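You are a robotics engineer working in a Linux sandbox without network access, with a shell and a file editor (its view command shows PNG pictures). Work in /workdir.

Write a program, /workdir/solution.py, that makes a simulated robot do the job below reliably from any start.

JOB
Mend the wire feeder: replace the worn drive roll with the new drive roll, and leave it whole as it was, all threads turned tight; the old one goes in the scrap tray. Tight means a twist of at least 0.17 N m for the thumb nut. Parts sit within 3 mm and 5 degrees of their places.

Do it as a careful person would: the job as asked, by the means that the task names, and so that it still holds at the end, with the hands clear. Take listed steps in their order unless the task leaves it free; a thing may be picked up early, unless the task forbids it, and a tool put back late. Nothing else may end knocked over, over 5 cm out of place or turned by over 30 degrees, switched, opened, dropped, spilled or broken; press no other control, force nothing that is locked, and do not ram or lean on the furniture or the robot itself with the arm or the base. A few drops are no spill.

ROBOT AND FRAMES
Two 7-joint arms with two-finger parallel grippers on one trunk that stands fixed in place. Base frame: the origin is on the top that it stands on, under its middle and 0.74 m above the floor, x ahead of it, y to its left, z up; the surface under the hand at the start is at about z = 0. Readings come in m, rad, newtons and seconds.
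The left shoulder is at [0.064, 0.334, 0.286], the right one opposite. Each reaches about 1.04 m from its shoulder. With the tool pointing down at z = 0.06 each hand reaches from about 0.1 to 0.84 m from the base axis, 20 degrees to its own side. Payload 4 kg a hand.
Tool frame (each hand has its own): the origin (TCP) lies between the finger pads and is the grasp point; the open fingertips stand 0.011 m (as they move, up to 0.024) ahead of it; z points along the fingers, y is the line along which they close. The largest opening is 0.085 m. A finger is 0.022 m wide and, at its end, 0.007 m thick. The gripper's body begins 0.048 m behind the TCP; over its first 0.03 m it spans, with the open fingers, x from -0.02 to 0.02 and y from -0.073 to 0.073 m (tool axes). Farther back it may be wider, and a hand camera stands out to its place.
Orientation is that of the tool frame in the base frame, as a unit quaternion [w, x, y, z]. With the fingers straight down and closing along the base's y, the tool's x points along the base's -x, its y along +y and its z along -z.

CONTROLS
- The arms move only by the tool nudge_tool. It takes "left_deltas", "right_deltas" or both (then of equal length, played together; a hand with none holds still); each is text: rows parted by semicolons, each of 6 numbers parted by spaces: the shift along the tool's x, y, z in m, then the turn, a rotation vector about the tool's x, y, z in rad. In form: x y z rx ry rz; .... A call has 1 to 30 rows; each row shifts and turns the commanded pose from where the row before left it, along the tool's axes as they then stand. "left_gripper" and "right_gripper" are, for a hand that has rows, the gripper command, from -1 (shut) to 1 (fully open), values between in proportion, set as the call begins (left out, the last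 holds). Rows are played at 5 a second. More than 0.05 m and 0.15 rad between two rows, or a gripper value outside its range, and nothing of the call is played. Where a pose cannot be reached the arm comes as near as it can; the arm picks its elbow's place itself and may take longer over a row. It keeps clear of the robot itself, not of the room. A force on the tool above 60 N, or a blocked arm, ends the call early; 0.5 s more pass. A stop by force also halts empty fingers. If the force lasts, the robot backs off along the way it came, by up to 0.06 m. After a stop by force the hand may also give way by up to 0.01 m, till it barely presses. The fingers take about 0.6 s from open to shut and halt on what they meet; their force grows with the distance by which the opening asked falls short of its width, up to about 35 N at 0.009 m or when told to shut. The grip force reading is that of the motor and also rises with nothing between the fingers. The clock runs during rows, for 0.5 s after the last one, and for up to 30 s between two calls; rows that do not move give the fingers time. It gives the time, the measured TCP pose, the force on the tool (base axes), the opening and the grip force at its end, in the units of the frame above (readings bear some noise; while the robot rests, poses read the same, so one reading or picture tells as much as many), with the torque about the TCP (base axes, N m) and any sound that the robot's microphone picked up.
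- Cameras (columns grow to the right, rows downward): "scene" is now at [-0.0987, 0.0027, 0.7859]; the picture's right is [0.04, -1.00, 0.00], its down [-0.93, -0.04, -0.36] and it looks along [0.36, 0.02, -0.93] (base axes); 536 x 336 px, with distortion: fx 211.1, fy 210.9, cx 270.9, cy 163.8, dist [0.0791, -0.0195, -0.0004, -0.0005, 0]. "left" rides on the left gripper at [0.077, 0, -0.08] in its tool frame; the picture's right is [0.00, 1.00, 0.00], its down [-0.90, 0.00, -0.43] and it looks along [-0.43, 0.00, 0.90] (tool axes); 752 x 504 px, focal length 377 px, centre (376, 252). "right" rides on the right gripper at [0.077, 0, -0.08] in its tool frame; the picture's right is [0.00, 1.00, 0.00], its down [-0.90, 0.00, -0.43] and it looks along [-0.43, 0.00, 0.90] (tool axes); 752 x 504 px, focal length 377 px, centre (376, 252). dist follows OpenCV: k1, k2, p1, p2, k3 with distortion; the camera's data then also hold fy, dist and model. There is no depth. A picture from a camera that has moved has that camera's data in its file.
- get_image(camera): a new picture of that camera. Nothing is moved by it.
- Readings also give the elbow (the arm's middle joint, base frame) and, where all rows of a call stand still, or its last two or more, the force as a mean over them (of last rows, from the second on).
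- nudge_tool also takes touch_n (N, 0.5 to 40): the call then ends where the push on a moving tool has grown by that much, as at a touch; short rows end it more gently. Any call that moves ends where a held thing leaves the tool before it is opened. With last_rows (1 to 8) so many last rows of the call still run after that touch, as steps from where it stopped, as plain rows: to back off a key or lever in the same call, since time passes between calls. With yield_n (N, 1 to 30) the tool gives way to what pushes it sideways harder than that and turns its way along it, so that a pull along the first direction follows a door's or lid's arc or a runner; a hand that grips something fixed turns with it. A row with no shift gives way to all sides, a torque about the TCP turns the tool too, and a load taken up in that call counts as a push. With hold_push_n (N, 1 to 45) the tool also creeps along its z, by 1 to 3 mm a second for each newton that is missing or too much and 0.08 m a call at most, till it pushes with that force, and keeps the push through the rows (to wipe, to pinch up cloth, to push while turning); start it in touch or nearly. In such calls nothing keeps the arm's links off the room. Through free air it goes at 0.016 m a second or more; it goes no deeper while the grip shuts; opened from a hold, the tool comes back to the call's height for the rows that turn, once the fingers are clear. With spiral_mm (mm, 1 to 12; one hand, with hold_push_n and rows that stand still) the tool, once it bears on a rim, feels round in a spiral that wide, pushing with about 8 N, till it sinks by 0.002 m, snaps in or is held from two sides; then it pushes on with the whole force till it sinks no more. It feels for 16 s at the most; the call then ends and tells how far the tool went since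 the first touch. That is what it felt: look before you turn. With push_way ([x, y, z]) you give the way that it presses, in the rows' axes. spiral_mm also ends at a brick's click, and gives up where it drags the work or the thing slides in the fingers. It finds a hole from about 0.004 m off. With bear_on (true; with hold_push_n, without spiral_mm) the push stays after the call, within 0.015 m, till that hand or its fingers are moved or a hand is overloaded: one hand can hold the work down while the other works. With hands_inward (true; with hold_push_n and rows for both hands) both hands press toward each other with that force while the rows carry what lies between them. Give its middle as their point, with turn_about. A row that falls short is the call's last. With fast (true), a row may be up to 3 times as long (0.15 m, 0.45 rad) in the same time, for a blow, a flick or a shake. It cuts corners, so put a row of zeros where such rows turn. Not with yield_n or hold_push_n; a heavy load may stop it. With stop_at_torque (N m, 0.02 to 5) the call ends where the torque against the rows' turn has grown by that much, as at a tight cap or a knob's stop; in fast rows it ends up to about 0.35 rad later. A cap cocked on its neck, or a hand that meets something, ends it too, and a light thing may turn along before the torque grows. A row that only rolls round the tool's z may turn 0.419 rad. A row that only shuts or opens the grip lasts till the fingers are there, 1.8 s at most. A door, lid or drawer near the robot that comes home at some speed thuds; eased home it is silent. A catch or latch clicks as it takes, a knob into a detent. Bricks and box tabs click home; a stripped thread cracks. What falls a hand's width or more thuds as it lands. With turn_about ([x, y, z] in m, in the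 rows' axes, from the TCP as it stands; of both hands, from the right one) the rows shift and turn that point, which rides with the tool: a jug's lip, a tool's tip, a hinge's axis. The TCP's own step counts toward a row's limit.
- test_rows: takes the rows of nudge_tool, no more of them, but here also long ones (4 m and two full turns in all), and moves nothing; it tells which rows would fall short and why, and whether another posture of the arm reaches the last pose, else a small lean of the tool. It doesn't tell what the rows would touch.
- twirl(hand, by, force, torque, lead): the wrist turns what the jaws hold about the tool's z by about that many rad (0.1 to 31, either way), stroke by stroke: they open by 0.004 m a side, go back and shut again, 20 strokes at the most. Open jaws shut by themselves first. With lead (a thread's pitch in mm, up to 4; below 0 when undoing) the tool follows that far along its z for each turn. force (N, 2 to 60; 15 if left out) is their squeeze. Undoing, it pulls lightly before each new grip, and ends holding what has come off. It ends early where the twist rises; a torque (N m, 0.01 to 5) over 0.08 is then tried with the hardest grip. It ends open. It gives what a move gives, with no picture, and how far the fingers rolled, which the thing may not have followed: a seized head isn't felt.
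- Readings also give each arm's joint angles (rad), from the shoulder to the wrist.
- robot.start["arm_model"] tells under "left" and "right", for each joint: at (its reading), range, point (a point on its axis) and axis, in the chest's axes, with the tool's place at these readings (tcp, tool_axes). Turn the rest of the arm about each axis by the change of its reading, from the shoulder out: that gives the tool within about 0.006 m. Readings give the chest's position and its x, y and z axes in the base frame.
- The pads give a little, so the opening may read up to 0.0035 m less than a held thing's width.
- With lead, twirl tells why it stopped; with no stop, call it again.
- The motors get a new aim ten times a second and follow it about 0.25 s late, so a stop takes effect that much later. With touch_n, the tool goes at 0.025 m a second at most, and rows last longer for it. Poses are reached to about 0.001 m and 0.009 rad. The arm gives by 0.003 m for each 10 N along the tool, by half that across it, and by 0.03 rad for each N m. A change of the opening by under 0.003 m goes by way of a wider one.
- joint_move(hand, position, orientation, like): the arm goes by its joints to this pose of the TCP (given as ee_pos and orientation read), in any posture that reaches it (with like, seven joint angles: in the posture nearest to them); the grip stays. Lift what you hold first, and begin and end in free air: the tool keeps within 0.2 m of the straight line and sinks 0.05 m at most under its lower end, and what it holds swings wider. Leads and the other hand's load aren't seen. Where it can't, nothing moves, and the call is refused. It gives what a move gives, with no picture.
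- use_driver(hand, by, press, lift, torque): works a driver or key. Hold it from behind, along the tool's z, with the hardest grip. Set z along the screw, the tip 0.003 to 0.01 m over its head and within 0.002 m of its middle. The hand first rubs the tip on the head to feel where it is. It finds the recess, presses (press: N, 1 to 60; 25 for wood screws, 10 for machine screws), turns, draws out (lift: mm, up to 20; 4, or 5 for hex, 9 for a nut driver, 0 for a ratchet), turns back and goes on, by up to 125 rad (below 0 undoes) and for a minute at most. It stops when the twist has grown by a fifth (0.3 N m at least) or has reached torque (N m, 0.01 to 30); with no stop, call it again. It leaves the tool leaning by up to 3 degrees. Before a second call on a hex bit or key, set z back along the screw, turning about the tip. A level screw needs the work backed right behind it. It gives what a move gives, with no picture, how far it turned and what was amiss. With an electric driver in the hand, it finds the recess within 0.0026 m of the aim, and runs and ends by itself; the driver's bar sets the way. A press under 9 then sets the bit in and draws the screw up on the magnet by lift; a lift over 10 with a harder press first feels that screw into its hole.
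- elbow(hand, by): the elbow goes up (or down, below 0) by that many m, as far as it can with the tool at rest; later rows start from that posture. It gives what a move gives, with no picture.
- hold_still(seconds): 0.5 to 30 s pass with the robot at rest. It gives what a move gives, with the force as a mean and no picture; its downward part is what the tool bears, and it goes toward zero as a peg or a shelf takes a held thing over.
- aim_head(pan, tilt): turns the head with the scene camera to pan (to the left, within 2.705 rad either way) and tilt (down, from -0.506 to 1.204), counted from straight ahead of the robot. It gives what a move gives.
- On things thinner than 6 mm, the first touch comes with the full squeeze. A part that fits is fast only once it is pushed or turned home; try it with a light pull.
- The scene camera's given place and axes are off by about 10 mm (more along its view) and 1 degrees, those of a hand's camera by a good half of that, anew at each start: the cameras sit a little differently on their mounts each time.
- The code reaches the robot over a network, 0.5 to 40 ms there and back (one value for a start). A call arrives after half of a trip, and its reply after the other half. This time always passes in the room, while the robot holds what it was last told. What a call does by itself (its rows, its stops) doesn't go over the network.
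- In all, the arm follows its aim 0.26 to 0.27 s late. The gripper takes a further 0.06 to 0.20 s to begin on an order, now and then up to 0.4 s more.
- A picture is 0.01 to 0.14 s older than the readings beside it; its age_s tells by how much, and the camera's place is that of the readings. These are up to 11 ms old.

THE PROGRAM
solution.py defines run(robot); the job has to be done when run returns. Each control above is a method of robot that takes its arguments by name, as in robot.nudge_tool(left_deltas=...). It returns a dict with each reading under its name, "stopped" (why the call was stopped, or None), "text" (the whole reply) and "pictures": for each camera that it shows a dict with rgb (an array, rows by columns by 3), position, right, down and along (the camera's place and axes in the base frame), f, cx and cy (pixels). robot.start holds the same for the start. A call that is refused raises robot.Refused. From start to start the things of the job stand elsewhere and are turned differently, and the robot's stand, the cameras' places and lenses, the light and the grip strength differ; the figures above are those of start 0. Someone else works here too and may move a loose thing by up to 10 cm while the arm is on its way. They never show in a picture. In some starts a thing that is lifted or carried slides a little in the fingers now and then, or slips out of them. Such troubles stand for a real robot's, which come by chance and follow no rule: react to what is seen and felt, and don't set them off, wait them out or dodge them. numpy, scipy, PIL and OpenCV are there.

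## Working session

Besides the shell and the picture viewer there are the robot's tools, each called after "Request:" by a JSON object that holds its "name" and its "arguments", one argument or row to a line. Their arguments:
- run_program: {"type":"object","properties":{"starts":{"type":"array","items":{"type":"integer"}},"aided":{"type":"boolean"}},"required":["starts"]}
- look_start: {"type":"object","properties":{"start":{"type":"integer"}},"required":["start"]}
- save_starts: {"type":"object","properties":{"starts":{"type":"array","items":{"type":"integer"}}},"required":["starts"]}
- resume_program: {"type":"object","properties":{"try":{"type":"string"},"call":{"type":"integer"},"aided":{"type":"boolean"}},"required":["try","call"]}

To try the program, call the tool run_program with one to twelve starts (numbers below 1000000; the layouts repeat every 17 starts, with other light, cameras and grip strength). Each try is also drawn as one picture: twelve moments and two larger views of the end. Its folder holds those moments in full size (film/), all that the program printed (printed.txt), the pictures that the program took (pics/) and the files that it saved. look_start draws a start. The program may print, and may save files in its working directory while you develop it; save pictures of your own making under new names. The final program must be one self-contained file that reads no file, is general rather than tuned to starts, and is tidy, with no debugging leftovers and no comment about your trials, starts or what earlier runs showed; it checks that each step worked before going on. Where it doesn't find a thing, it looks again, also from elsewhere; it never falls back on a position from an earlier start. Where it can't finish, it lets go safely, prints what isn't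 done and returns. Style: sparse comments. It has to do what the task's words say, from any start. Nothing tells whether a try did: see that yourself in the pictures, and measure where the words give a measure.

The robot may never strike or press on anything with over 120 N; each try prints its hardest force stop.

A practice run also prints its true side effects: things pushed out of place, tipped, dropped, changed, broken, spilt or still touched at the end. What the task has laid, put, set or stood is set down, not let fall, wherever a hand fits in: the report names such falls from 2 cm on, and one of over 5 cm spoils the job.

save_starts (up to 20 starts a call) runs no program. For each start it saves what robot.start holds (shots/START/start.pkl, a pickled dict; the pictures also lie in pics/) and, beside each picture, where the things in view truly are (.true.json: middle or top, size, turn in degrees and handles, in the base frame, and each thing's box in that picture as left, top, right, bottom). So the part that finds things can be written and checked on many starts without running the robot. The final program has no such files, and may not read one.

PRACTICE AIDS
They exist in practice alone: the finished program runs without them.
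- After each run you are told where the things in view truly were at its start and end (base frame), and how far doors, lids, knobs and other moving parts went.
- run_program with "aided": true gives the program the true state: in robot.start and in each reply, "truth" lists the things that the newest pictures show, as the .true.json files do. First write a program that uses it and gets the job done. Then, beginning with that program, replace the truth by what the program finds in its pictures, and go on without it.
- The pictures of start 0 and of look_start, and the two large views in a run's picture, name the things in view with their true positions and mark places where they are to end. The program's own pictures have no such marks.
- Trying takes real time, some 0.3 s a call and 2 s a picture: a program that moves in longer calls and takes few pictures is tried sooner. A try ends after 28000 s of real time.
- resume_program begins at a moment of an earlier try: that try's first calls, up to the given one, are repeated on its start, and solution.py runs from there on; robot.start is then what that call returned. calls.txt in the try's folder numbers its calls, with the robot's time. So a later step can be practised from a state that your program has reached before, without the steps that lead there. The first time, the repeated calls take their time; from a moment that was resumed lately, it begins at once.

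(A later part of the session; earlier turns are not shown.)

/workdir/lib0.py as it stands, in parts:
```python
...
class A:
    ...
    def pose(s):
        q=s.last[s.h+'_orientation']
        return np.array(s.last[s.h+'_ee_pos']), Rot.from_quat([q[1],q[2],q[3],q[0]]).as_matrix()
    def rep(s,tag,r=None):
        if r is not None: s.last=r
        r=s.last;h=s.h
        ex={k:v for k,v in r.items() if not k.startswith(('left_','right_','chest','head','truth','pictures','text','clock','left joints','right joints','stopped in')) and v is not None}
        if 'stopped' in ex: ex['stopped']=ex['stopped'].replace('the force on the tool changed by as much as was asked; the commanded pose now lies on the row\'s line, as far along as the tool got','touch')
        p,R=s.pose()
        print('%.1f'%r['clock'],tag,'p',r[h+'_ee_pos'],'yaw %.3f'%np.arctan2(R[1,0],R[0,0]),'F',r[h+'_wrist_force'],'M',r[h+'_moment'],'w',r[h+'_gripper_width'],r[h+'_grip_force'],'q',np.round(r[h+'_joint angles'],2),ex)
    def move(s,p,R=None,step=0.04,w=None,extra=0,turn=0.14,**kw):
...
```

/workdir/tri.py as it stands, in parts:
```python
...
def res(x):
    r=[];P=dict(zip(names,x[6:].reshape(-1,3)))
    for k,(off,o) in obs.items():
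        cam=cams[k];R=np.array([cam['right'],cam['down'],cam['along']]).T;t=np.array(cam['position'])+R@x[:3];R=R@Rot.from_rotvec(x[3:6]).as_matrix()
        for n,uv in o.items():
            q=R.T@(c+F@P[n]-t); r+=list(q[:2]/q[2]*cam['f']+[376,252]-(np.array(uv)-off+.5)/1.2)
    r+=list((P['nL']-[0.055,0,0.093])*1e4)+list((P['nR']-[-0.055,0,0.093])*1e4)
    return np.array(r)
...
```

View /workdir/pics/a.png

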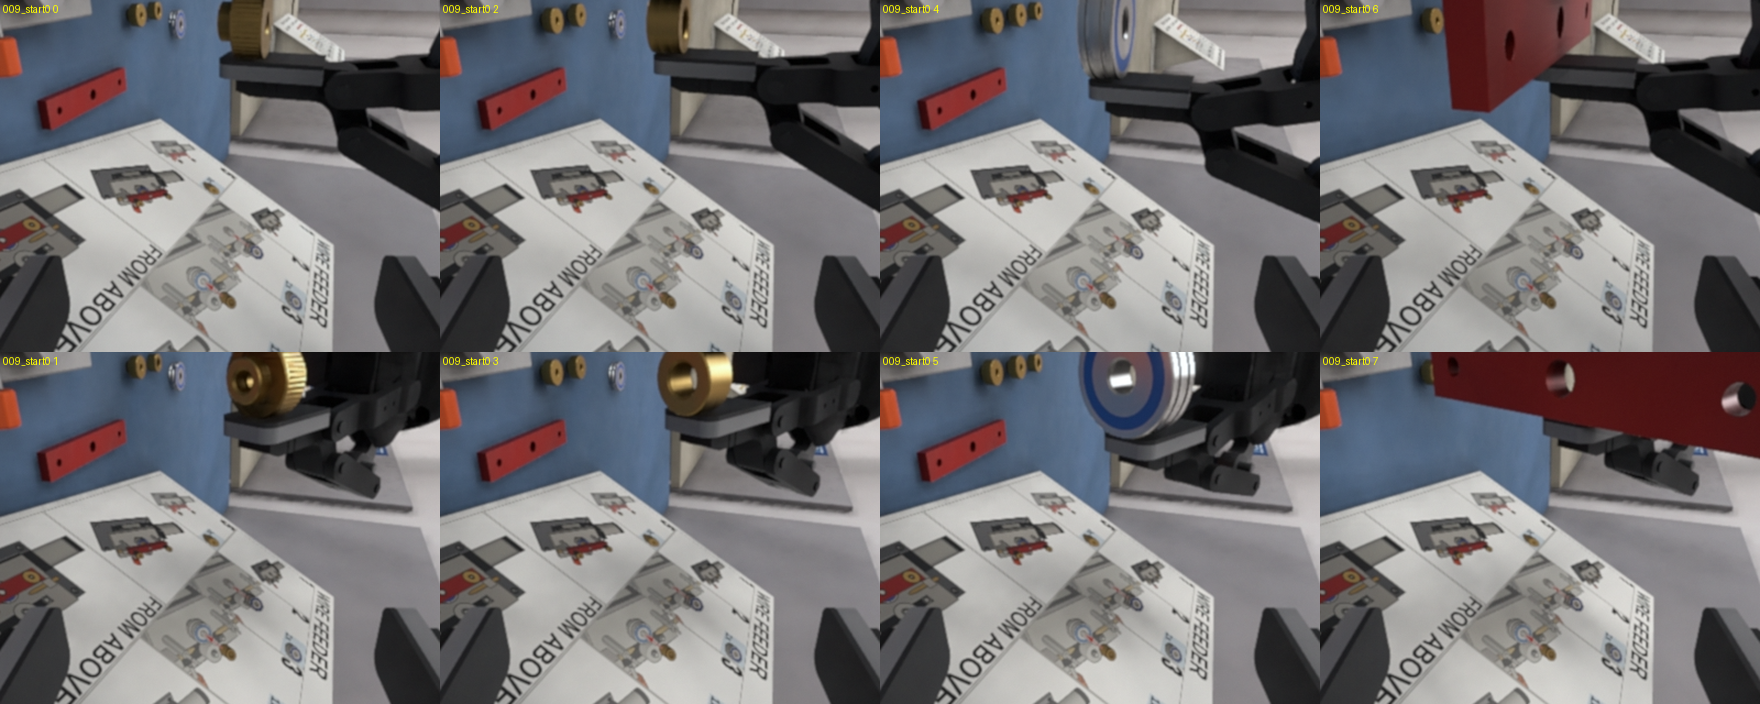

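```bash
mkdir -p /workdir/src; cd /workdir; cat > src/a_geometry.py <<'E'
"""Replace the drive roll of a wire feeder, working from camera pictures and touch."""

from itertools import product

import cv2
import numpy as np
from scipy import ndimage
from scipy.optimize import least_squares
from scipy.spatial.transform import Rotation

MM = 0.001
X, Y, Z = np.eye(3)
norm = np.linalg.norm


class Stuck(Exception):
    """A step cannot be done."""


class Slipped(Exception):
    """The held part has left the fingers."""


# ---------------------------------------------------------------- geometry

def turn(vector):
    return Rotation.from_rotvec(vector).as_matrix()


def turn_vector(matrix):
    return Rotation.from_matrix(matrix).as_rotvec()


def frame(position=(0, 0, 0), axes=None):
    pose = np.eye(4)
    pose[:3, 3] = position
    if axes is not None:
        pose[:3, :3] = axes
    return pose


def flat(x, y, yaw, z=0.0):
    return frame((x, y, z), turn(Z * yaw))


def apply(pose, points):
    return np.asarray(points) @ pose[:3, :3].T + pose[:3, 3]


def inverse(pose):
    return frame(-pose[:3, :3].T @ pose[:3, 3], pose[:3, :3].T)


def raised(pose, by):
    return frame(Z * by) @ pose


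def unit(vector):
    return vector / np.maximum(norm(vector, axis=-1, keepdims=True), 1e-12)


def wrap(angle):
    return (angle + np.pi) % (2 * np.pi) - np.pi


def yaw_of(pose):
    return np.arctan2(pose[1, 0], pose[0, 0])


def tilt_of(pose):
    return np.arccos(np.clip(pose[2, 2], -1, 1))


def swing(start, end):
    """Shortest turn vector from one direction to another."""
    axis = np.cross(start, end)
    return unit(axis) * np.arctan2(norm(axis), start @ end)


def grid(*axes):
    return np.stack(np.meshgrid(*axes, indexing="ij"), -1).reshape(-1, len(axes))


def circle(radius, z, count=48, x=0.0):
    angle = np.arange(count) * 2 * np.pi / count
    out = np.c_[np.cos(angle), np.sin(angle), np.zeros(count)]
    return out * radius + (x, 0, z), np.cross(Z, out)


class Solid:
    """A box, or a cylinder about its own z, given by its pose and half sizes."""

    def __init__(self, pose, half, is_round=False, colour=None):
        self.pose, self.half = pose, np.asarray(half, float)
        self.is_round, self.colour = is_round, colour

    def moved(self, pose, grown=0.0):
        return Solid(pose @ self.pose, self.half + grown, self.is_round, self.colour)

    def local(self, points):
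        return (points - self.pose[:3, 3]) @ self.pose[:3, :3]

    def distance(self, points):
        p = self.local(points)
        gap = np.abs(p) - self.half
        if self.is_round:
            gap = np.c_[np.hypot(p[:, 0], p[:, 1]) - self.half[0], gap[:, 2]]
        return norm(np.maximum(gap, 0), axis=1) + np.minimum(gap.max(1), 0)

    def hit(self, eye, rays):
        """Distance along each ray to the surface; infinite where it misses."""
        o, d = self.local(eye), rays @ self.pose[:3, :3] + 1e-12
        near, far = -np.inf, np.inf
        for i in (2,) if self.is_round else (0, 1, 2):
            middle, span = -o[..., i] / d[..., i], self.half[i] / np.abs(d[..., i])
            near, far = np.maximum(near, middle - span), np.minimum(far, middle + span)
        if self.is_round:
            a = d[..., 0] ** 2 + d[..., 1] ** 2
            b = o[..., 0] * d[..., 0] + o[..., 1] * d[..., 1]
            root = b * b - a * (o[..., 0] ** 2 + o[..., 1] ** 2 - self.half[0] ** 2)
            span = np.sqrt(np.maximum(root, 0))
            near, far = np.maximum(near, (-b - span) / a), np.minimum(far, (span - b) / a)
        return np.where((near < far) & (near > 0), near, np.inf)

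    def surface(self, step):
        p = grid(*(np.linspace(-1, 1, int(np.ceil(2 * h / step)) + 1) for h in self.half))
        p = p[np.abs(p).max(1) > 0.999]
        if self.is_round:
            p[:, :2] = unit(p[:, :2]) * np.abs(p[:, :2]).max(1, keepdims=True)
        return apply(self.pose, p * self.half)

    def edges(self, step=3 * MM):
        """Points on the sharp edges and the edges' directions there."""
        if self.is_round:
            lines = [circle(self.half[0], side * self.half[2]) for side in (-1, 1)]
        else:
            lines = []
            for i, h in enumerate(self.half):
                along = np.linspace(-h, h, int(2 * h / step) + 2)[1:-1]
                points = grid(*(along if j == i else (-k, k) for j, k in enumerate(self.half)))
                lines.append((points, np.tile(np.eye(3)[i], (len(points), 1))))
        points, ways = map(np.vstack, zip(*lines))
        return apply(self.pose, points), ways @ self.pose[:3, :3].T


def box(xs, ys, zs, colour=None):
    ends = np.array([xs, ys, zs]) * MM
    return Solid(frame(ends.mean(1)), np.ptp(ends, axis=1) / 2, colour=colour)


def rod(start, end, radius, colour=None):
    start, end = np.array(start) * MM, np.array(end) * MM
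    pose = frame((start + end) / 2, turn(swing(Z, unit(end - start))))
    return Solid(pose, (radius * MM, radius * MM, norm(end - start) / 2), True, colour)


def post(x, y, zs, radius, colour=None):
    return rod((x, y, zs[0]), (x, y, zs[1]), radius, colour)


def placed(solids, pose, grown=0.0):
    return [solid.moved(pose, grown) for solid in solids]


def depth(solids, eye, rays):
    nearest = np.full(rays.shape[:-1], np.inf)
    for solid in solids:
        nearest = np.minimum(nearest, solid.hit(eye, rays))
    return nearest


def clearance(points, solids, enough=0.08):
    """Least distance of the points from the solids, counted up to `enough`."""
    low, high = points.min(0), points.max(0)
    least = enough
    for solid in solids:
        reach = np.abs(solid.pose[:3, :3]) @ solid.half + max(least, 0)
        middle = solid.pose[:3, 3]
        if (middle - reach < high).all() and (middle + reach > low).all():
            least = min(least, solid.distance(points).min())
    return least


def anneal(score, spread, rounds=12, count=120):
    """Maximise a batched score of an offset vector by sampling ever more narrowly."""
    rng = np.random.default_rng(0)
    spread = np.asarray(spread, float)
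    best, shape = np.zeros(len(spread)), np.eye(len(spread))
    for _ in range(rounds):
        trials = np.vstack([best, rng.multivariate_normal(best, shape, count)])
        scores = score(trials * spread)
        order = np.argsort(-scores)
        elite = trials[order[:count // 6]] - best
        best, shape = trials[order[0]], 0.3 * shape + 0.7 * elite.T @ elite / len(elite)
    return best * spread, scores[order[0]]


E
cat > src/b_models.py <<'E'
# ---------------------------------------------------------------- shapes (mm)

# The feeder's frame: origin on the bench under the shaft, x along the bridge, y toward the idler.
BASE_PLATE = box((-100, 100), (-65, 65), (0, 4))
TOP_PLATE = box((-78, 78), (-40, 68), (27, 33))
IDLER = post(0, 42, (42, 54), 15)
KNOB = rod((44, 77, 40), (44, 100, 40), 8, "orange")
MOTOR = rod((-190, -22, 25), (-96, -22, 25), 21)
PINS = [post(0, 0, (42, 76.5), 5), post(-55, 0, (66.5, 86), 3), post(55, 0, (66.5, 86), 3)]
FEEDER = [
    BASE_PLATE, TOP_PLATE, IDLER, KNOB, MOTOR, *PINS,
    box((-76, 55), (-46, 20), (4, 27)),
    box((-96, -76), (-46, 0), (2, 50)),
    box((-42, 46), (36, 48), (33, 42)),
    rod((44, 48, 40), (44, 77, 40), 2.5),
    post(0, 0, (33, 42), 9), post(0, 42, (54, 59), 5), post(-34, 42, (42, 48), 6),
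    *(post(x, y, (4, 9), 6) for x, y in product((-88, 88), (-53, 53))),
    *(post(55 * s, 0, (33, 66.5), 8) for s in (-1, 1)),
    *(box((55 * s, 69 * s), (13, 27), (33, 56)) for s in (-1, 1)),
    *(rod((25 * s, 20, 48), (82 * s, 20, 48), 3, "brass") for s in (-1, 1)),
]
TRAY_FLOOR = 4 * MM
TRAY = [
    box((-70, 70), (-55, 55), (0, 4), "orange"),
    *(box((66 * s, 70 * s), (-55, 55), (0, 30), "orange") for s in (-1, 1)),
    *(box((-70, 70), (51 * s, 55 * s), (0, 30), "orange") for s in (-1, 1)),
]
# The leaflet's frame lies in the middle of its lower front edge; the sheet leans back along y.
SHEET = frame(axes=turn(X * 1.10))
LEAFLET = [box((-210, 210), (0, 297), (-4, 0)).moved(SHEET),
           box((-210, 210), (70, 135), (0, 135)), box((-210, 210), (130, 195), (0, 260))]
ROBOT = [post(0, 0, (0, 120), 60), rod((-30, 0, 0), (-100, 0, 800), 40)]


class Shape:
    """A loose part. Its frame lies in the middle of the band where it is gripped, z up."""

    def __init__(self, solids, holes, ring=None):
        self.solids, self.colour = solids, solids[0].colour
        self.is_round = solids[0].is_round
        self.holes = np.array(holes) * MM
        self.ring = ring and np.array(ring) * MM
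        self.width, self.band = 2 * solids[0].half[1], solids[0].half[2]
        self.points = np.vstack([solid.surface(4 * MM) for solid in solids])
        self.foot = -self.points[:, 2].min()
        self.radius = norm(self.points, axis=1).max()
        self.reversible = len(solids) == 1
        marks = list(self.holes) + [(0, r * MM) for r in ring or ()]
        lines = [solid.edges() for solid in solids]
        lines += [circle(r, z, 24 if r < 8 * MM else 48, x)
                  for x, r in marks for z in (self.band, -self.foot)]
        self.edges = tuple(map(np.vstack, zip(*lines)))

    def coloured(self, points):
        """Whether the surface has the part's telling colour at these points."""
        if self.ring is None:
            return np.ones(points.shape[:-1], bool)
        radius = np.hypot(points[..., 0], points[..., 1])
        on_ring = (radius > self.ring[0]) & (radius < self.ring[1])
        return on_ring if self.colour == "blue" else ~on_ring


NUT = Shape([post(0, 0, (-5.75, 5.75), 12.4, "brass"), post(0, 0, (-10.75, -5.75), 7.2, "brass")],
            [(0, 4)])
BRIDGE = Shape([box((-70, 70), (-13, 13), (-5, 5), "red")], [(-55, 3.8), (0, 5.5), (55, 3.8)])
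COLLAR = Shape([post(0, 0, (-6, 6), 11, "brass")], [(0, 6)])
NEW_ROLL = Shape([post(0, 0, (-6, 6), 20, "blue")], [(0, 6)], ring=(13, 17.5))
WORN_ROLL = Shape([post(0, 0, (-6, 6), 20, "rust")], [(0, 6)], ring=(13, 17.5))


def finger_length(opening):
    """How far the fingertips stand ahead of the TCP."""
    return np.interp(opening / MM, (0, 25, 40, 50, 60, 72, 85),
                     (23.9, 23.8, 22.5, 21.0, 18.9, 15.6, 11.0)) * MM


def finger_solids(opening):
    half, tip = opening / 2 / MM, finger_length(opening) / MM
    sizes = ((11, 0, 7, 0, 38), (9, 0, 13.5, 6, 45), (20, 0, 35, 37, 62), (20, -5, 46, 60, 95))
    return [box((-x, x), (s * (half + inner), s * (half + outer)), (tip - back, tip - front))
            for x, inner, outer, front, back in sizes for s in (-1, 1)]


WRIST = 0.309
HAND_BODY = np.vstack([solid.surface(20 * MM) for solid in (
    box((-38, 38), (-64, 64), (-142, -75)),
    box((35, 98), (-25, 25), (-110, -72)),
    post(0, 0, (-350, -142), 48))])


E
cat > src/c_vision.py <<'E'
# ---------------------------------------------------------------- vision

class View:
    """One picture: its camera, its colour classes and what of the hand is in front of it."""

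    def __init__(self, picture, mount=None, fingers=()):
        axes = np.c_[picture["right"], picture["down"], picture["along"]]
        self.given = frame(picture["position"], turn(turn_vector(axes)))
        self.mount = np.eye(4) if mount is None else mount
        self.fingers = list(fingers)
        self.focal = np.array([picture["f"], picture.get("fy", picture["f"])])
        self.centre = np.array([picture["cx"], picture["cy"]]) - 0.5
        self.bend = np.asarray(picture.get("dist", (0, 0)))[:2]
        self.rgb = cv2.GaussianBlur(picture["rgb"].astype(np.float32), (0, 0), 0.7)
        self.masks = self.classify()

    def classify(self):
        """Colour classes, with the blue mat as the reference for cast and brightness."""
        blue = np.log((self.rgb[..., 2] + 6) / (self.rgb[..., 0] + 6))
        lit = self.rgb[..., 2] > 45
        mode = np.percentile(blue[lit], 92)
        for _ in range(10):
            mat = lit & (np.abs(blue - mode) < 0.08)
            mode = np.median(blue[mat])
        self.rgb *= np.float32((70, 95, 128)) / np.median(self.rgb[mat], axis=0)
        r, g, b = np.moveaxis(self.rgb + 6, -1, 0)
        warm, yellow = np.log(r / g), np.log(g / b)
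        return {
            "mat": (np.abs(warm + yellow + 0.6) < 0.21) & (np.abs(warm - yellow) < 0.15) & (b > 45),
            "paper": (r > 115) & (warm + yellow > -0.36),
            "blue": (yellow < -0.44) & (warm + yellow < -0.8) & (b > 50),
            "red": (warm > 0.25) & (yellow < 0.25 * warm - 0.05) & (r > 40),
            "brass": (yellow > 0.12) & (warm < 0.55 * yellow) & (g > 25),
            "orange": (warm > 0.25) & (yellow > 0.22) & (warm > 0.55 * yellow) & (r > 70),
            "rust": (warm > 0.09) & (warm < 0.45) & (yellow > 0.2 * warm) & (yellow < 1.2 * warm)
                    & (yellow < 0.33) & (r < 150),
        }

    @property
    def pose(self):
        return self.given @ self.mount

    @property
    def eye(self):
        return self.pose[:3, 3]

    def stretch(self, xy):
        r2 = (xy ** 2).sum(-1, keepdims=True).clip(0, 3)
        return 1 + self.bend[0] * r2 + self.bend[1] * r2 ** 2

    def project(self, points, pose=None):
        p = apply(inverse(self.pose if pose is None else pose), points)
        xy = p[..., :2] / np.maximum(p[..., 2:], 1e-3)
        return xy * self.stretch(xy) * self.focal + self.centre

    def rays(self, pixels):
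        xy = bent = (np.asarray(pixels) - self.centre) / self.focal
        for _ in range(6):
            xy = bent / self.stretch(xy)
        return unit(np.concatenate([xy, np.ones_like(xy[..., :1])], -1)) @ self.pose[:3, :3].T

    def on_level(self, pixels, z):
        rays = self.rays(pixels)
        return self.eye + rays * (z - self.eye[2]) / np.minimum(rays[..., 2:], -1e-3)

    def scale(self, point):
        """Pixels per metre at a point."""
        return self.focal[0] / max(apply(inverse(self.pose), point)[2], 0.02)

    def inside(self, pixels, margin=0):
        size = np.array(self.rgb.shape[1::-1])
        return ((pixels >= margin) & (pixels <= size - 1 - margin)).all(-1)

    def shows(self, colour, points, outside=0.5):
        pixels = np.moveaxis(self.project(points)[..., ::-1], -1, 0)
        return ndimage.map_coordinates(np.float32(self.masks[colour]), pixels, order=1, cval=outside)

    def sees(self, points, solids, slack=0.7 * MM):
        way = points - self.eye
        nearest = depth(solids + self.fingers, self.eye, unit(way))
        return self.inside(self.project(points), 3) & (nearest > norm(way, axis=-1) - slack)

    def blobs(self, colour, explained=(), least=6):
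        """Pixel lists of the patches of one colour that none of the given solids covers."""
        mask = self.masks[colour].copy()
        pixels = np.argwhere(mask)
        covered = np.isfinite(depth(explained, self.eye, self.rays(pixels[:, ::-1])))
        mask[tuple(pixels[covered].T)] = False
        labels, _ = ndimage.label(ndimage.binary_dilation(mask, iterations=2))
        labels *= mask
        sizes = np.bincount(labels.ravel())
        return [np.argwhere(labels == i)[:, ::-1] for i in np.argsort(-sizes)[:20]
                if i and sizes[i] >= least]

    def match_edges(self, points, ways, reach):
        """For model edge points: normals in the picture, matched pixels, and which were found."""
        pixels = self.project(points)
        normals = unit(self.project(points + ways * 1e-4) - pixels)[:, ::-1] * (1, -1)
        steps = np.arange(-reach - 1, reach + 1.01, 0.25)
        probes = np.float32(pixels[:, None] + normals[:, None] * steps[:, None])
        strips = cv2.remap(self.rgb, probes[..., 0], probes[..., 1], cv2.INTER_CUBIC,
                           borderMode=cv2.BORDER_REPLICATE)
        slope = ndimage.gaussian_filter1d(strips, 2, axis=1, order=1, mode="nearest") * 4
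        grey = slope.mean(2, keepdims=True)
        strength = norm(slope - 0.5 * grey, axis=2)
        peaks = (strength == ndimage.maximum_filter1d(strength, 5, axis=1)) & (np.abs(steps) < reach)
        merit = peaks * (strength > 2.5) * np.sqrt(strength) * np.exp(-(steps / reach) ** 2)
        best = merit.argmax(1)
        return normals, pixels + normals * steps[best, None], merit.max(1) > 0


def spread_flat(places, points):
    """The points at each of many (x, y, yaw) places."""
    x, y, yaw = places.T[:, :, None]
    c, s = np.cos(yaw), np.sin(yaw)
    u, v, z = points.T
    return np.stack([x + c * u - s * v, y + s * u + c * v, z + 0 * x], -1)


def match_pattern(view, pattern, starts, spread):
    """Best place on the bench for a pattern of (colour, weight, points), and its score of 0 to 1."""
    def score(places):
        total = 0
        for colour, weight, points in pattern:
            share = view.shows(colour, spread_flat(places, points)).mean(1)
            total = total + (weight * share if weight > 0 else -weight * (1 - share))
        return total / sum(abs(weight) for _, weight, _ in pattern)

    if not len(starts):
        return None, 0.0
    starts = np.array(starts)
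    results = []
    for start in starts[np.argsort(-score(starts))[:6]]:
        offset, value = anneal(lambda d: score(start + d), spread, 10, 90)
        results.append((flat(*(start + offset)), value))
    return max(results, key=lambda result: result[1])


def patch(xs, ys, z, counts=(9, 5)):
    return grid(np.linspace(*xs, counts[0]), np.linspace(*ys, counts[1]), [z]) * MM


def outline(x, y, z):
    return np.vstack([patch((-x, x), (-y, y), z, (12, 2)), patch((-x, x), (-y, y), z, (2, 10))])


def spot_feeder(view):
    pattern = [
        ("red", 3, np.vstack([patch((12 * s, 36 * s), (-9, 9), 76, (5, 4)) for s in (-1, 1)])),
        ("red", -1, patch((-40, 40), (-26, 26), 72, (9, 2))),
        ("brass", 2, np.vstack([circle(8 * MM, 92 * MM, 10, x * MM)[0] for x in (-55, 55)])),
        ("orange", 1, patch((41, 47), (82, 95), 44, (2, 3))),
        ("mat", -1, outline(90, 56, 4)),
        ("mat", -1, patch((-180, -105), (-32, -12), 35)),
        ("mat", 2, np.vstack([patch((-90, 110), (-90, -90), 0, (12, 1)),
                              patch((125, 150), (-60, 60), 0, (2, 6))])),
    ]
    starts = [(*view.on_level(blob.mean(0), 0.075)[:2], yaw)
              for blob in view.blobs("red") for yaw in np.arange(0, 2 * np.pi, 0.1)]
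    return match_pattern(view, pattern, starts, (0.008, 0.008, 0.08))


def spot_tray(view):
    pattern = [("orange", 1, patch((-55, 55), (-40, 40), 15)), ("orange", 1, outline(63, 48, 28)),
               ("orange", -1, outline(82, 67, 20)), ("mat", -2, outline(66, 51, 28))]
    starts = [(*view.on_level(blob.mean(0), 0.015)[:2], yaw)
              for blob in view.blobs("orange", least=40) for yaw in np.arange(0, np.pi, 0.15)]
    return match_pattern(view, pattern, starts, (0.015, 0.015, 0.1))


def spot_leaflet(view, feeder):
    rim = np.vstack([patch((-200, 200), (6, 6), 0, (20, 1)), patch((-203, 203), (6, 140), 0, (2, 8))])
    around = np.vstack([patch((-200, 200), (-10, -10), 0, (20, 1)),
                        apply(SHEET, patch((-222, 222), (0, 60), 0, (2, 6)))])
    face = apply(SHEET, patch((-200, 200), (10, 285), 0, (9, 7)))
    pattern = [("paper", 1, face), ("mat", -1, face), ("paper", 1, apply(SHEET, rim)),
               ("mat", 1.5, around)]
    span = np.arange(-0.5, 0.5, 0.02)
    starts = grid(span, span, np.arange(-0.9, 0.91, 0.15)) + (*feeder[:2, 3], yaw_of(feeder))
    return match_pattern(view, pattern, starts, (0.015, 0.015, 0.08))


E
cat > t_scene.py <<'E'
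import pickle,json,time,sys
exec(''.join(open('src/'+f).read() for f in ('a_geometry.py','b_models.py','c_vision.py')))
np.set_printoptions(suppress=True,precision=0,linewidth=200)
from PIL import Image
ims=[]
for s in range(37):
    st=pickle.load(open(f'shots/{s}/start.pkl','rb')); v=View(st['pictures']['scene'])
    T={t['name']:t for t in json.load(open(f'shots/{s}/pics/000_scene.true.json'))['things']}
    t0=time.time();f,a=spot_feeder(v);t,b=spot_tray(v);l,c=spot_leaflet(v,f)
    def e(p,n,off=0,m=360): return '%s %4.0f'%((apply(p,[0,off,0])[:2]-T[n]['centre'][:2])*1e3,(np.degrees(yaw_of(p))-T[n]['yaw']+m/2)%m-m/2)
    print(s,'F %.2f'%a,e(f,'bearing bridge'),'T %.2f'%b,e(t,'scrap tray',m=180),'L %.2f'%c,e(l,'leaflet',0.0965),T['new drive roll']['centre'][:2] if s>16 and s<21 else '')
    o=np.zeros(v.rgb.shape,np.uint8)
    for k,col in dict(paper=(160,160,160),mat=(40,70,110),rust=(110,60,30),blue=(0,255,255),red=(255,0,0),brass=(255,255,0),orange=(255,128,0)).items(): o[v.masks[k]]=col
    ims.append(o)
Image.fromarray(np.vstack([np.hstack([ims[i] for i in r]) for r in ((0,6,8),(13,14,16))])).save('pics/a.png')
print(time.time()-t0)
E
python3 t_scene.py
```

```text
0 F 0.92 [  1. -10.]   -2 T 0.92 [-7. -7.]   -1 L 0.98 [  4. -16.]   -1 
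1 F 0.84 [13. -4.]   -1 T 0.98 [11. -6.]    0 L 0.95 [15. -4.]   -1 
2 F 0.89 [  6. -29.]    1 T 1.00 [ 12. -33.]    0 L 0.93 [ 14. -29.]    1 
3 F 0.85 [-23.  -4.]    0 T 0.95 [-19.  -1.]    0 L 0.91 [-27.  -5.]    1 
4 F 0.90 [16.  7.]   -2 T 0.97 [11.  0.]    0 L 0.88 [24.  5.]    1 
5 F 0.93 [11.  1.]   -0 T 1.00 [14.  0.]    1 L 0.98 [14.  1.]    0 
6 F 0.85 [-18.   1.]    1 T 0.96 [-11.  -4.]    2 L 0.93 [-19.  -0.]    1 
7 F 0.85 [9. 8.]    1 T 0.98 [ 1. 17.]   -0 L 0.97 [11.  9.]   -1 
8 F 0.88 [-10.  13.]    0 T 1.00 [-10.  16.]    0 L 0.98 [-10.  17.]    0 
9 F 0.93 [-12.  -4.]   -1 T 0.93 [-17.   8.]    3 L 0.98 [-14.  -3.]   -0 
10 F 0.85 [ -0. -10.]    1 T 1.00 [-0. -6.]    1 L 0.87 [-0. -7.]    1 
11 F 0.82 [-16.   9.]   -1 T 0.97 [-27.  17.]   -0 L 0.96 [-23.  10.]   -0 
12 F 0.88 [11. -7.]   -1 T 1.00 [ 9. -8.]   -3 L 0.95 [ 11. -15.]   -0 
13 F 0.84 [ 21. -20.]   -1 T 0.99 [ 24. -25.]    1 L 0.90 [ 25. -26.]    1 
14 F 0.91 [-22. -18.]   -1 T 0.83 [-26. -15.]   -1 L 0.96 [-21. -21.]   -0 
15 F 0.91 [3. 5.]   -1 T 1.00 [ 4. -1.]   -2 L 0.95 [8. 6.]   -2 
16 F 0.84 [-15.   9.]   -2 T 1.00 [-12.  12.]    1 L 0.98 [-15.  14.]   -0 
17 F 0.94 [0. 8.]    0 T 0.89 [ 2. 20.]   -1 L 0.98 [1. 7.]   -1 [0.325, 0.197]
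18 F 0.84 [16.  5.]   -1 T 0.98 [17.  6.]   -0 L 0.96 [17.  7.]    0 [0.045, 0.154]
19 F 0.92 [  1. -18.]   -1 T 1.00 [  2. -22.]    0 L 0.98 [  3. -17.]    0 [0.206, 0.063]
20 F 0.91 [17. -2.]   -2 T 0.98 [ 16. -10.]    1 L 0.91 [22. -7.]    1 [0.456, 0.108]
21 F 0.90 [-7. -4.]   -2 T 0.98 [ -2. -10.]    2 L 0.90 [-11. -10.]    1 
22 F 0.89 [-8. 14.]    0 T 0.99 [-14.  24.]    2 L 0.98 [-13.  17.]    1 
23 F 0.88 [2. 6.]    1 T 0.96 [10.  3.]    3 L 0.90 [4. 7.]    1 
24 F 0.86 [10. -5.]   -1 T 1.00 [17. -8.]    1 L 0.93 [14. -4.]    1 
25 F 0.81 [-5. 17.]   -2 T 0.98 [-13.  23.]   -1 L 0.97 [-4. 19.]   -0 
26 F 0.95 [  7. -10.]   -0 T 0.91 [ 9. -8.]    1 L 0.98 [11. -9.]    1 
27 F 0.86 [-24.  -8.]    0 T 1.00 [-31.  -1.]   -0 L 0.94 [-27.  -2.]   -1 
28 F 0.86 [ 2. -6.]   -1 T 1.00 [-7. -1.]    1 L 0.97 [ 6. -7.]   -2 
29 F 0.91 [12. -8.]    1 T 0.99 [12. -7.]   -2 L 0.93 [ 15. -11.]   -0 
30 F 0.84 [ 8. -5.]   -1 T 0.98 [ 5. -1.]   -1 L 0.96 [ 6. -1.]    0 
31 F 0.92 [ 1. -5.]    1 T 0.81 [4. 1.]    0 L 0.96 [ 1. -3.]    1 
32 F 0.82 [-15.   1.]   -0 T 0.98 [-24.   8.]    1 L 0.98 [-24.   4.]   -0 
33 F 0.88 [-3. 17.]    1 T 1.00 [-4. 23.]    1 L 0.98 [-4. 21.]    1 
34 F 0.91 [12. -2.]    1 T 0.92 [14. -2.]    1 L 0.98 [15.  4.]    1 
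35 F 0.87 [  9. -15.]   -1 T 1.00 [ 11. -19.]   -0 L 0.93 [ 14. -16.]   -0 
36 F 0.86 [ 11. -16.]   -1 T 1.00 [ 15. -15.]    0 L 0.96 [ 4. -9.]    2 
1.9962022304534912
```

View /workdir/pics/a.png

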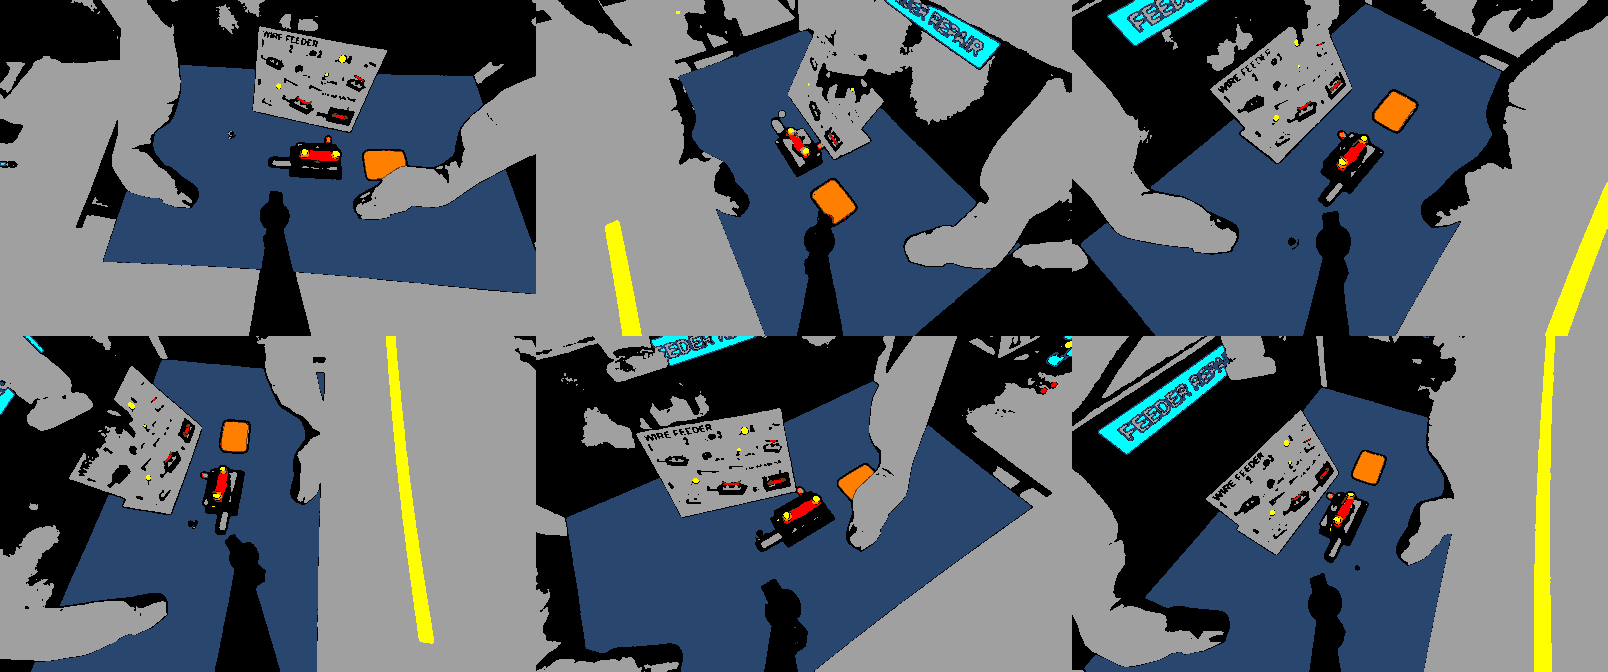

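```bash
cd /workdir; cat >> src/c_vision.py <<'E'
def spot_specks(view, solids):
    """Places of small, contrasty things on the mat, the likeliest first."""
    grey = np.log(view.rgb[..., 0] + 20)
    detail = cv2.GaussianBlur(np.abs(grey - ndimage.median_filter(grey, 13)), (0, 0), 2.0)
    share = cv2.GaussianBlur(np.float32(view.masks["mat"] | view.masks["blue"]), (0, 0), 6.0)
    detail *= np.clip((share - 0.3) / 0.4, 0, 1)
    peaks = np.argwhere((detail == ndimage.maximum_filter(detail, 7)) & (detail > 0.04))
    peaks = peaks[np.argsort(-detail[tuple(peaks.T)])]
    points = view.on_level(peaks[:, ::-1], 0.01)
    return points[view.sees(points, solids) & (norm(points, axis=1) < 0.9) & (points[:, 0] > -0.1)]


def nudged(offset):
    return frame(offset[:3], turn(offset[3:]))


def fit_edges(views, model, spread, reaches):
    """Fit an offset vector so that the model's edges meet those in the pictures.

    model(offset, view) gives the camera's pose and the thing's pose, edges and hiding solids.
    Returns the offset and the share of the visible edge points that agree with it.
    """
    spread = np.asarray(spread, float)
    scaled = np.zeros(len(spread))

    def misses(trial):
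        gaps = []
        for view, points, normals, found in matches:
            camera, pose = model(trial * spread, view)[:2]
            gaps.append(((view.project(apply(pose, points), camera) - found) * normals).sum(1))
        return np.concatenate(gaps)

    for reach in reaches:
        matches, count = [], 0
        for view in views:
            camera, pose, (points, ways), own, others = model(scaled * spread, view)
            seen_at = view.pose @ inverse(camera) @ pose
            shown = view.sees(apply(seen_at, points), placed(own, seen_at) + others)
            if shown.any():
                normals, found, ok = view.match_edges(apply(seen_at, points[shown]),
                                                      ways[shown] @ seen_at[:3, :3].T, reach)
                matches.append((view, points[shown][ok], normals[ok], found[ok]))
                count += shown.sum()
        if count < 12:
            return scaled * spread, 0.0
        for _ in range(4):
            weights = 1 / np.sqrt(1 + (misses(scaled) / (0.25 * reach)) ** 2)
            scaled = least_squares(lambda x: np.r_[0.5 * weights * misses(x), x], scaled,
                                   method="lm", max_nfev=60).x
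    return scaled * spread, (np.abs(misses(scaled)) < 1.2).sum() / count


def calibrate(views, feeder, fitted, feeder_known):
    """Fit the camera's mount, and the feeder's place unless known, to several pictures of it."""
    solids = FEEDER + [solid for shape, seat in fitted for solid in placed(shape.solids, seat)]
    lines = [solid.edges(5 * MM) for solid in (BASE_PLATE, TOP_PLATE, IDLER)]
    lines += [(apply(seat, shape.edges[0]), shape.edges[1]) for shape, seat in fitted]
    edges = tuple(map(np.vstack, zip(*lines)))

    def model(offset, view):
        return view.given @ nudged(offset[:6]), feeder @ flat(*offset[6:]), edges, solids, []

    spread = np.r_[[0.004] * 3, [0.008] * 3, np.array([0.01, 0.01, 0.05]) * (not feeder_known)]
    offset, agreement = fit_edges(views, model, spread, (20, 14, 10, 7, 5, 3, 3, 2))
    return nudged(offset[:6]), feeder @ flat(*offset[6:]), agreement


E
cat > dev.py <<'E'
import pickle,json,time,sys,glob,os
exec(''.join(open(f).read() for f in sorted(glob.glob('/workdir/src/[a-y]_*.py'))))
np.set_printoptions(suppress=True,precision=2,linewidth=200)
from PIL import Image
def overlay(v,pts,sc=2,col=(0,255,0),im=None):
    if im is None: im=cv2.resize(np.clip(v.rgb,0,255).astype(np.uint8),None,fx=sc,fy=sc,interpolation=cv2.INTER_CUBIC)
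    for p in (v.project(pts)+.5)*sc-.5:
        if abs(p).max()<5000: cv2.circle(im,(int(p[0]*16),int(p[1]*16)),10,col,-1,cv2.LINE_AA,4)
    return im
def wire(v,solids,sc=2,others=[]):
    p=np.vstack([s.edges(1.5*MM)[0] for s in solids]); return overlay(v,p[v.sees(p,solids+others)],sc)
def tool_of(s):
    h=s['hand'];q=s['state'][h+'_orientation']
    return frame(s['state'][h+'_ee_pos'],Rotation.from_quat(np.roll(q,-1)).as_matrix())
def view_of(s,mount=None):
    return View(s,mount,placed(finger_solids(s['state'][s['hand']+'_gripper_width']),tool_of(s)))
E
cat > t_cal.py <<'E'
from dev import *
fitted=[(BRIDGE,frame((0,0,.0715))),(NUT,frame((.055,0,.08725))),(NUT,frame((-.055,0,.08725)))]
for r,true in (('007_start0',flat(.22,-.15,-np.pi/2)),('007_start15',flat(.26163,-.09192,-np.pi/4))):
    S=pickle.load(open(f'runs/{r}/shots.pkl','rb'))
    C=np.array([np.r_[(c:=inverse(tool_of(s))@frame(s['position'],turn(turn_vector(np.c_[s['right'],s['down'],s['along']]))))[:3,3],turn_vector(c[:3,:3])] for s in S])*1e3
    print(C.mean(0),C.std(0),np.abs(C-C.mean(0)).max(0))
    mount=np.eye(4);V=[view_of(s,mount) for s in S[:5]]
    f,sc=spot_feeder(V[1]);print(sc,(inverse(true)@f)[:3,3]*1e3)
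    t=time.time();m,f,ag=calibrate(V[1:],f,fitted,False);mount[:]=m
    print(time.time()-t,ag,m[:3,3]*1e3,turn_vector(m[:3,:3])*1e3,'feeder err',(inverse(true)@f)[:3,3]*1e3,yaw_of(inverse(true)@f)*1e3)
    pickle.dump((m,true),open(f'runs/{r}/mount.pkl','wb'))
    if r=='007_start0':
        sol=placed(FEEDER,true);whole=sol+[x for sh,se in fitted for x in placed(sh.solids,true@se)]
        ims=[wire(view_of(S[i],mount),s+view_of(S[i]).fingers+ROBOT,1.6)[:680,130:1130] for i,s in ((4,whole),(35,sol),(36,sol),(33,sol))]
        Image.fromarray(np.vstack([np.hstack(ims[:2]),np.hstack(ims[2:])])).save('pics/a.png')
E
python3 t_cal.py
```

```text
[  76.92    0.32  -79.23 -348.95 -349.39 1543.19] [0.4  0.34 0.17 1.01 1.2  0.79] [0.83 1.06 0.43 2.3  2.85 1.66]
1.0 [-1.08 -7.84  0.  ]
1.1611130237579346 0.6055531070956368 [2.18 1.04 1.18] [-2.01  1.55  5.58] feeder err [-3.29 -3.4   0.  ] 4.505476288787252
[  76.86   -0.46  -78.89 -349.75 -349.11 1542.21] [0.57 0.41 0.18 1.37 1.4  0.86] [1.08 1.6  0.36 3.04 3.62 1.88]
1.0 [ 2.78 -0.69  0.  ]
1.183135986328125 0.8381962864721485 [ 1.31  1.28 -0.21] [10.    6.24  4.22] feeder err [0.23 0.63 0.  ] 2.6282743117343568
```

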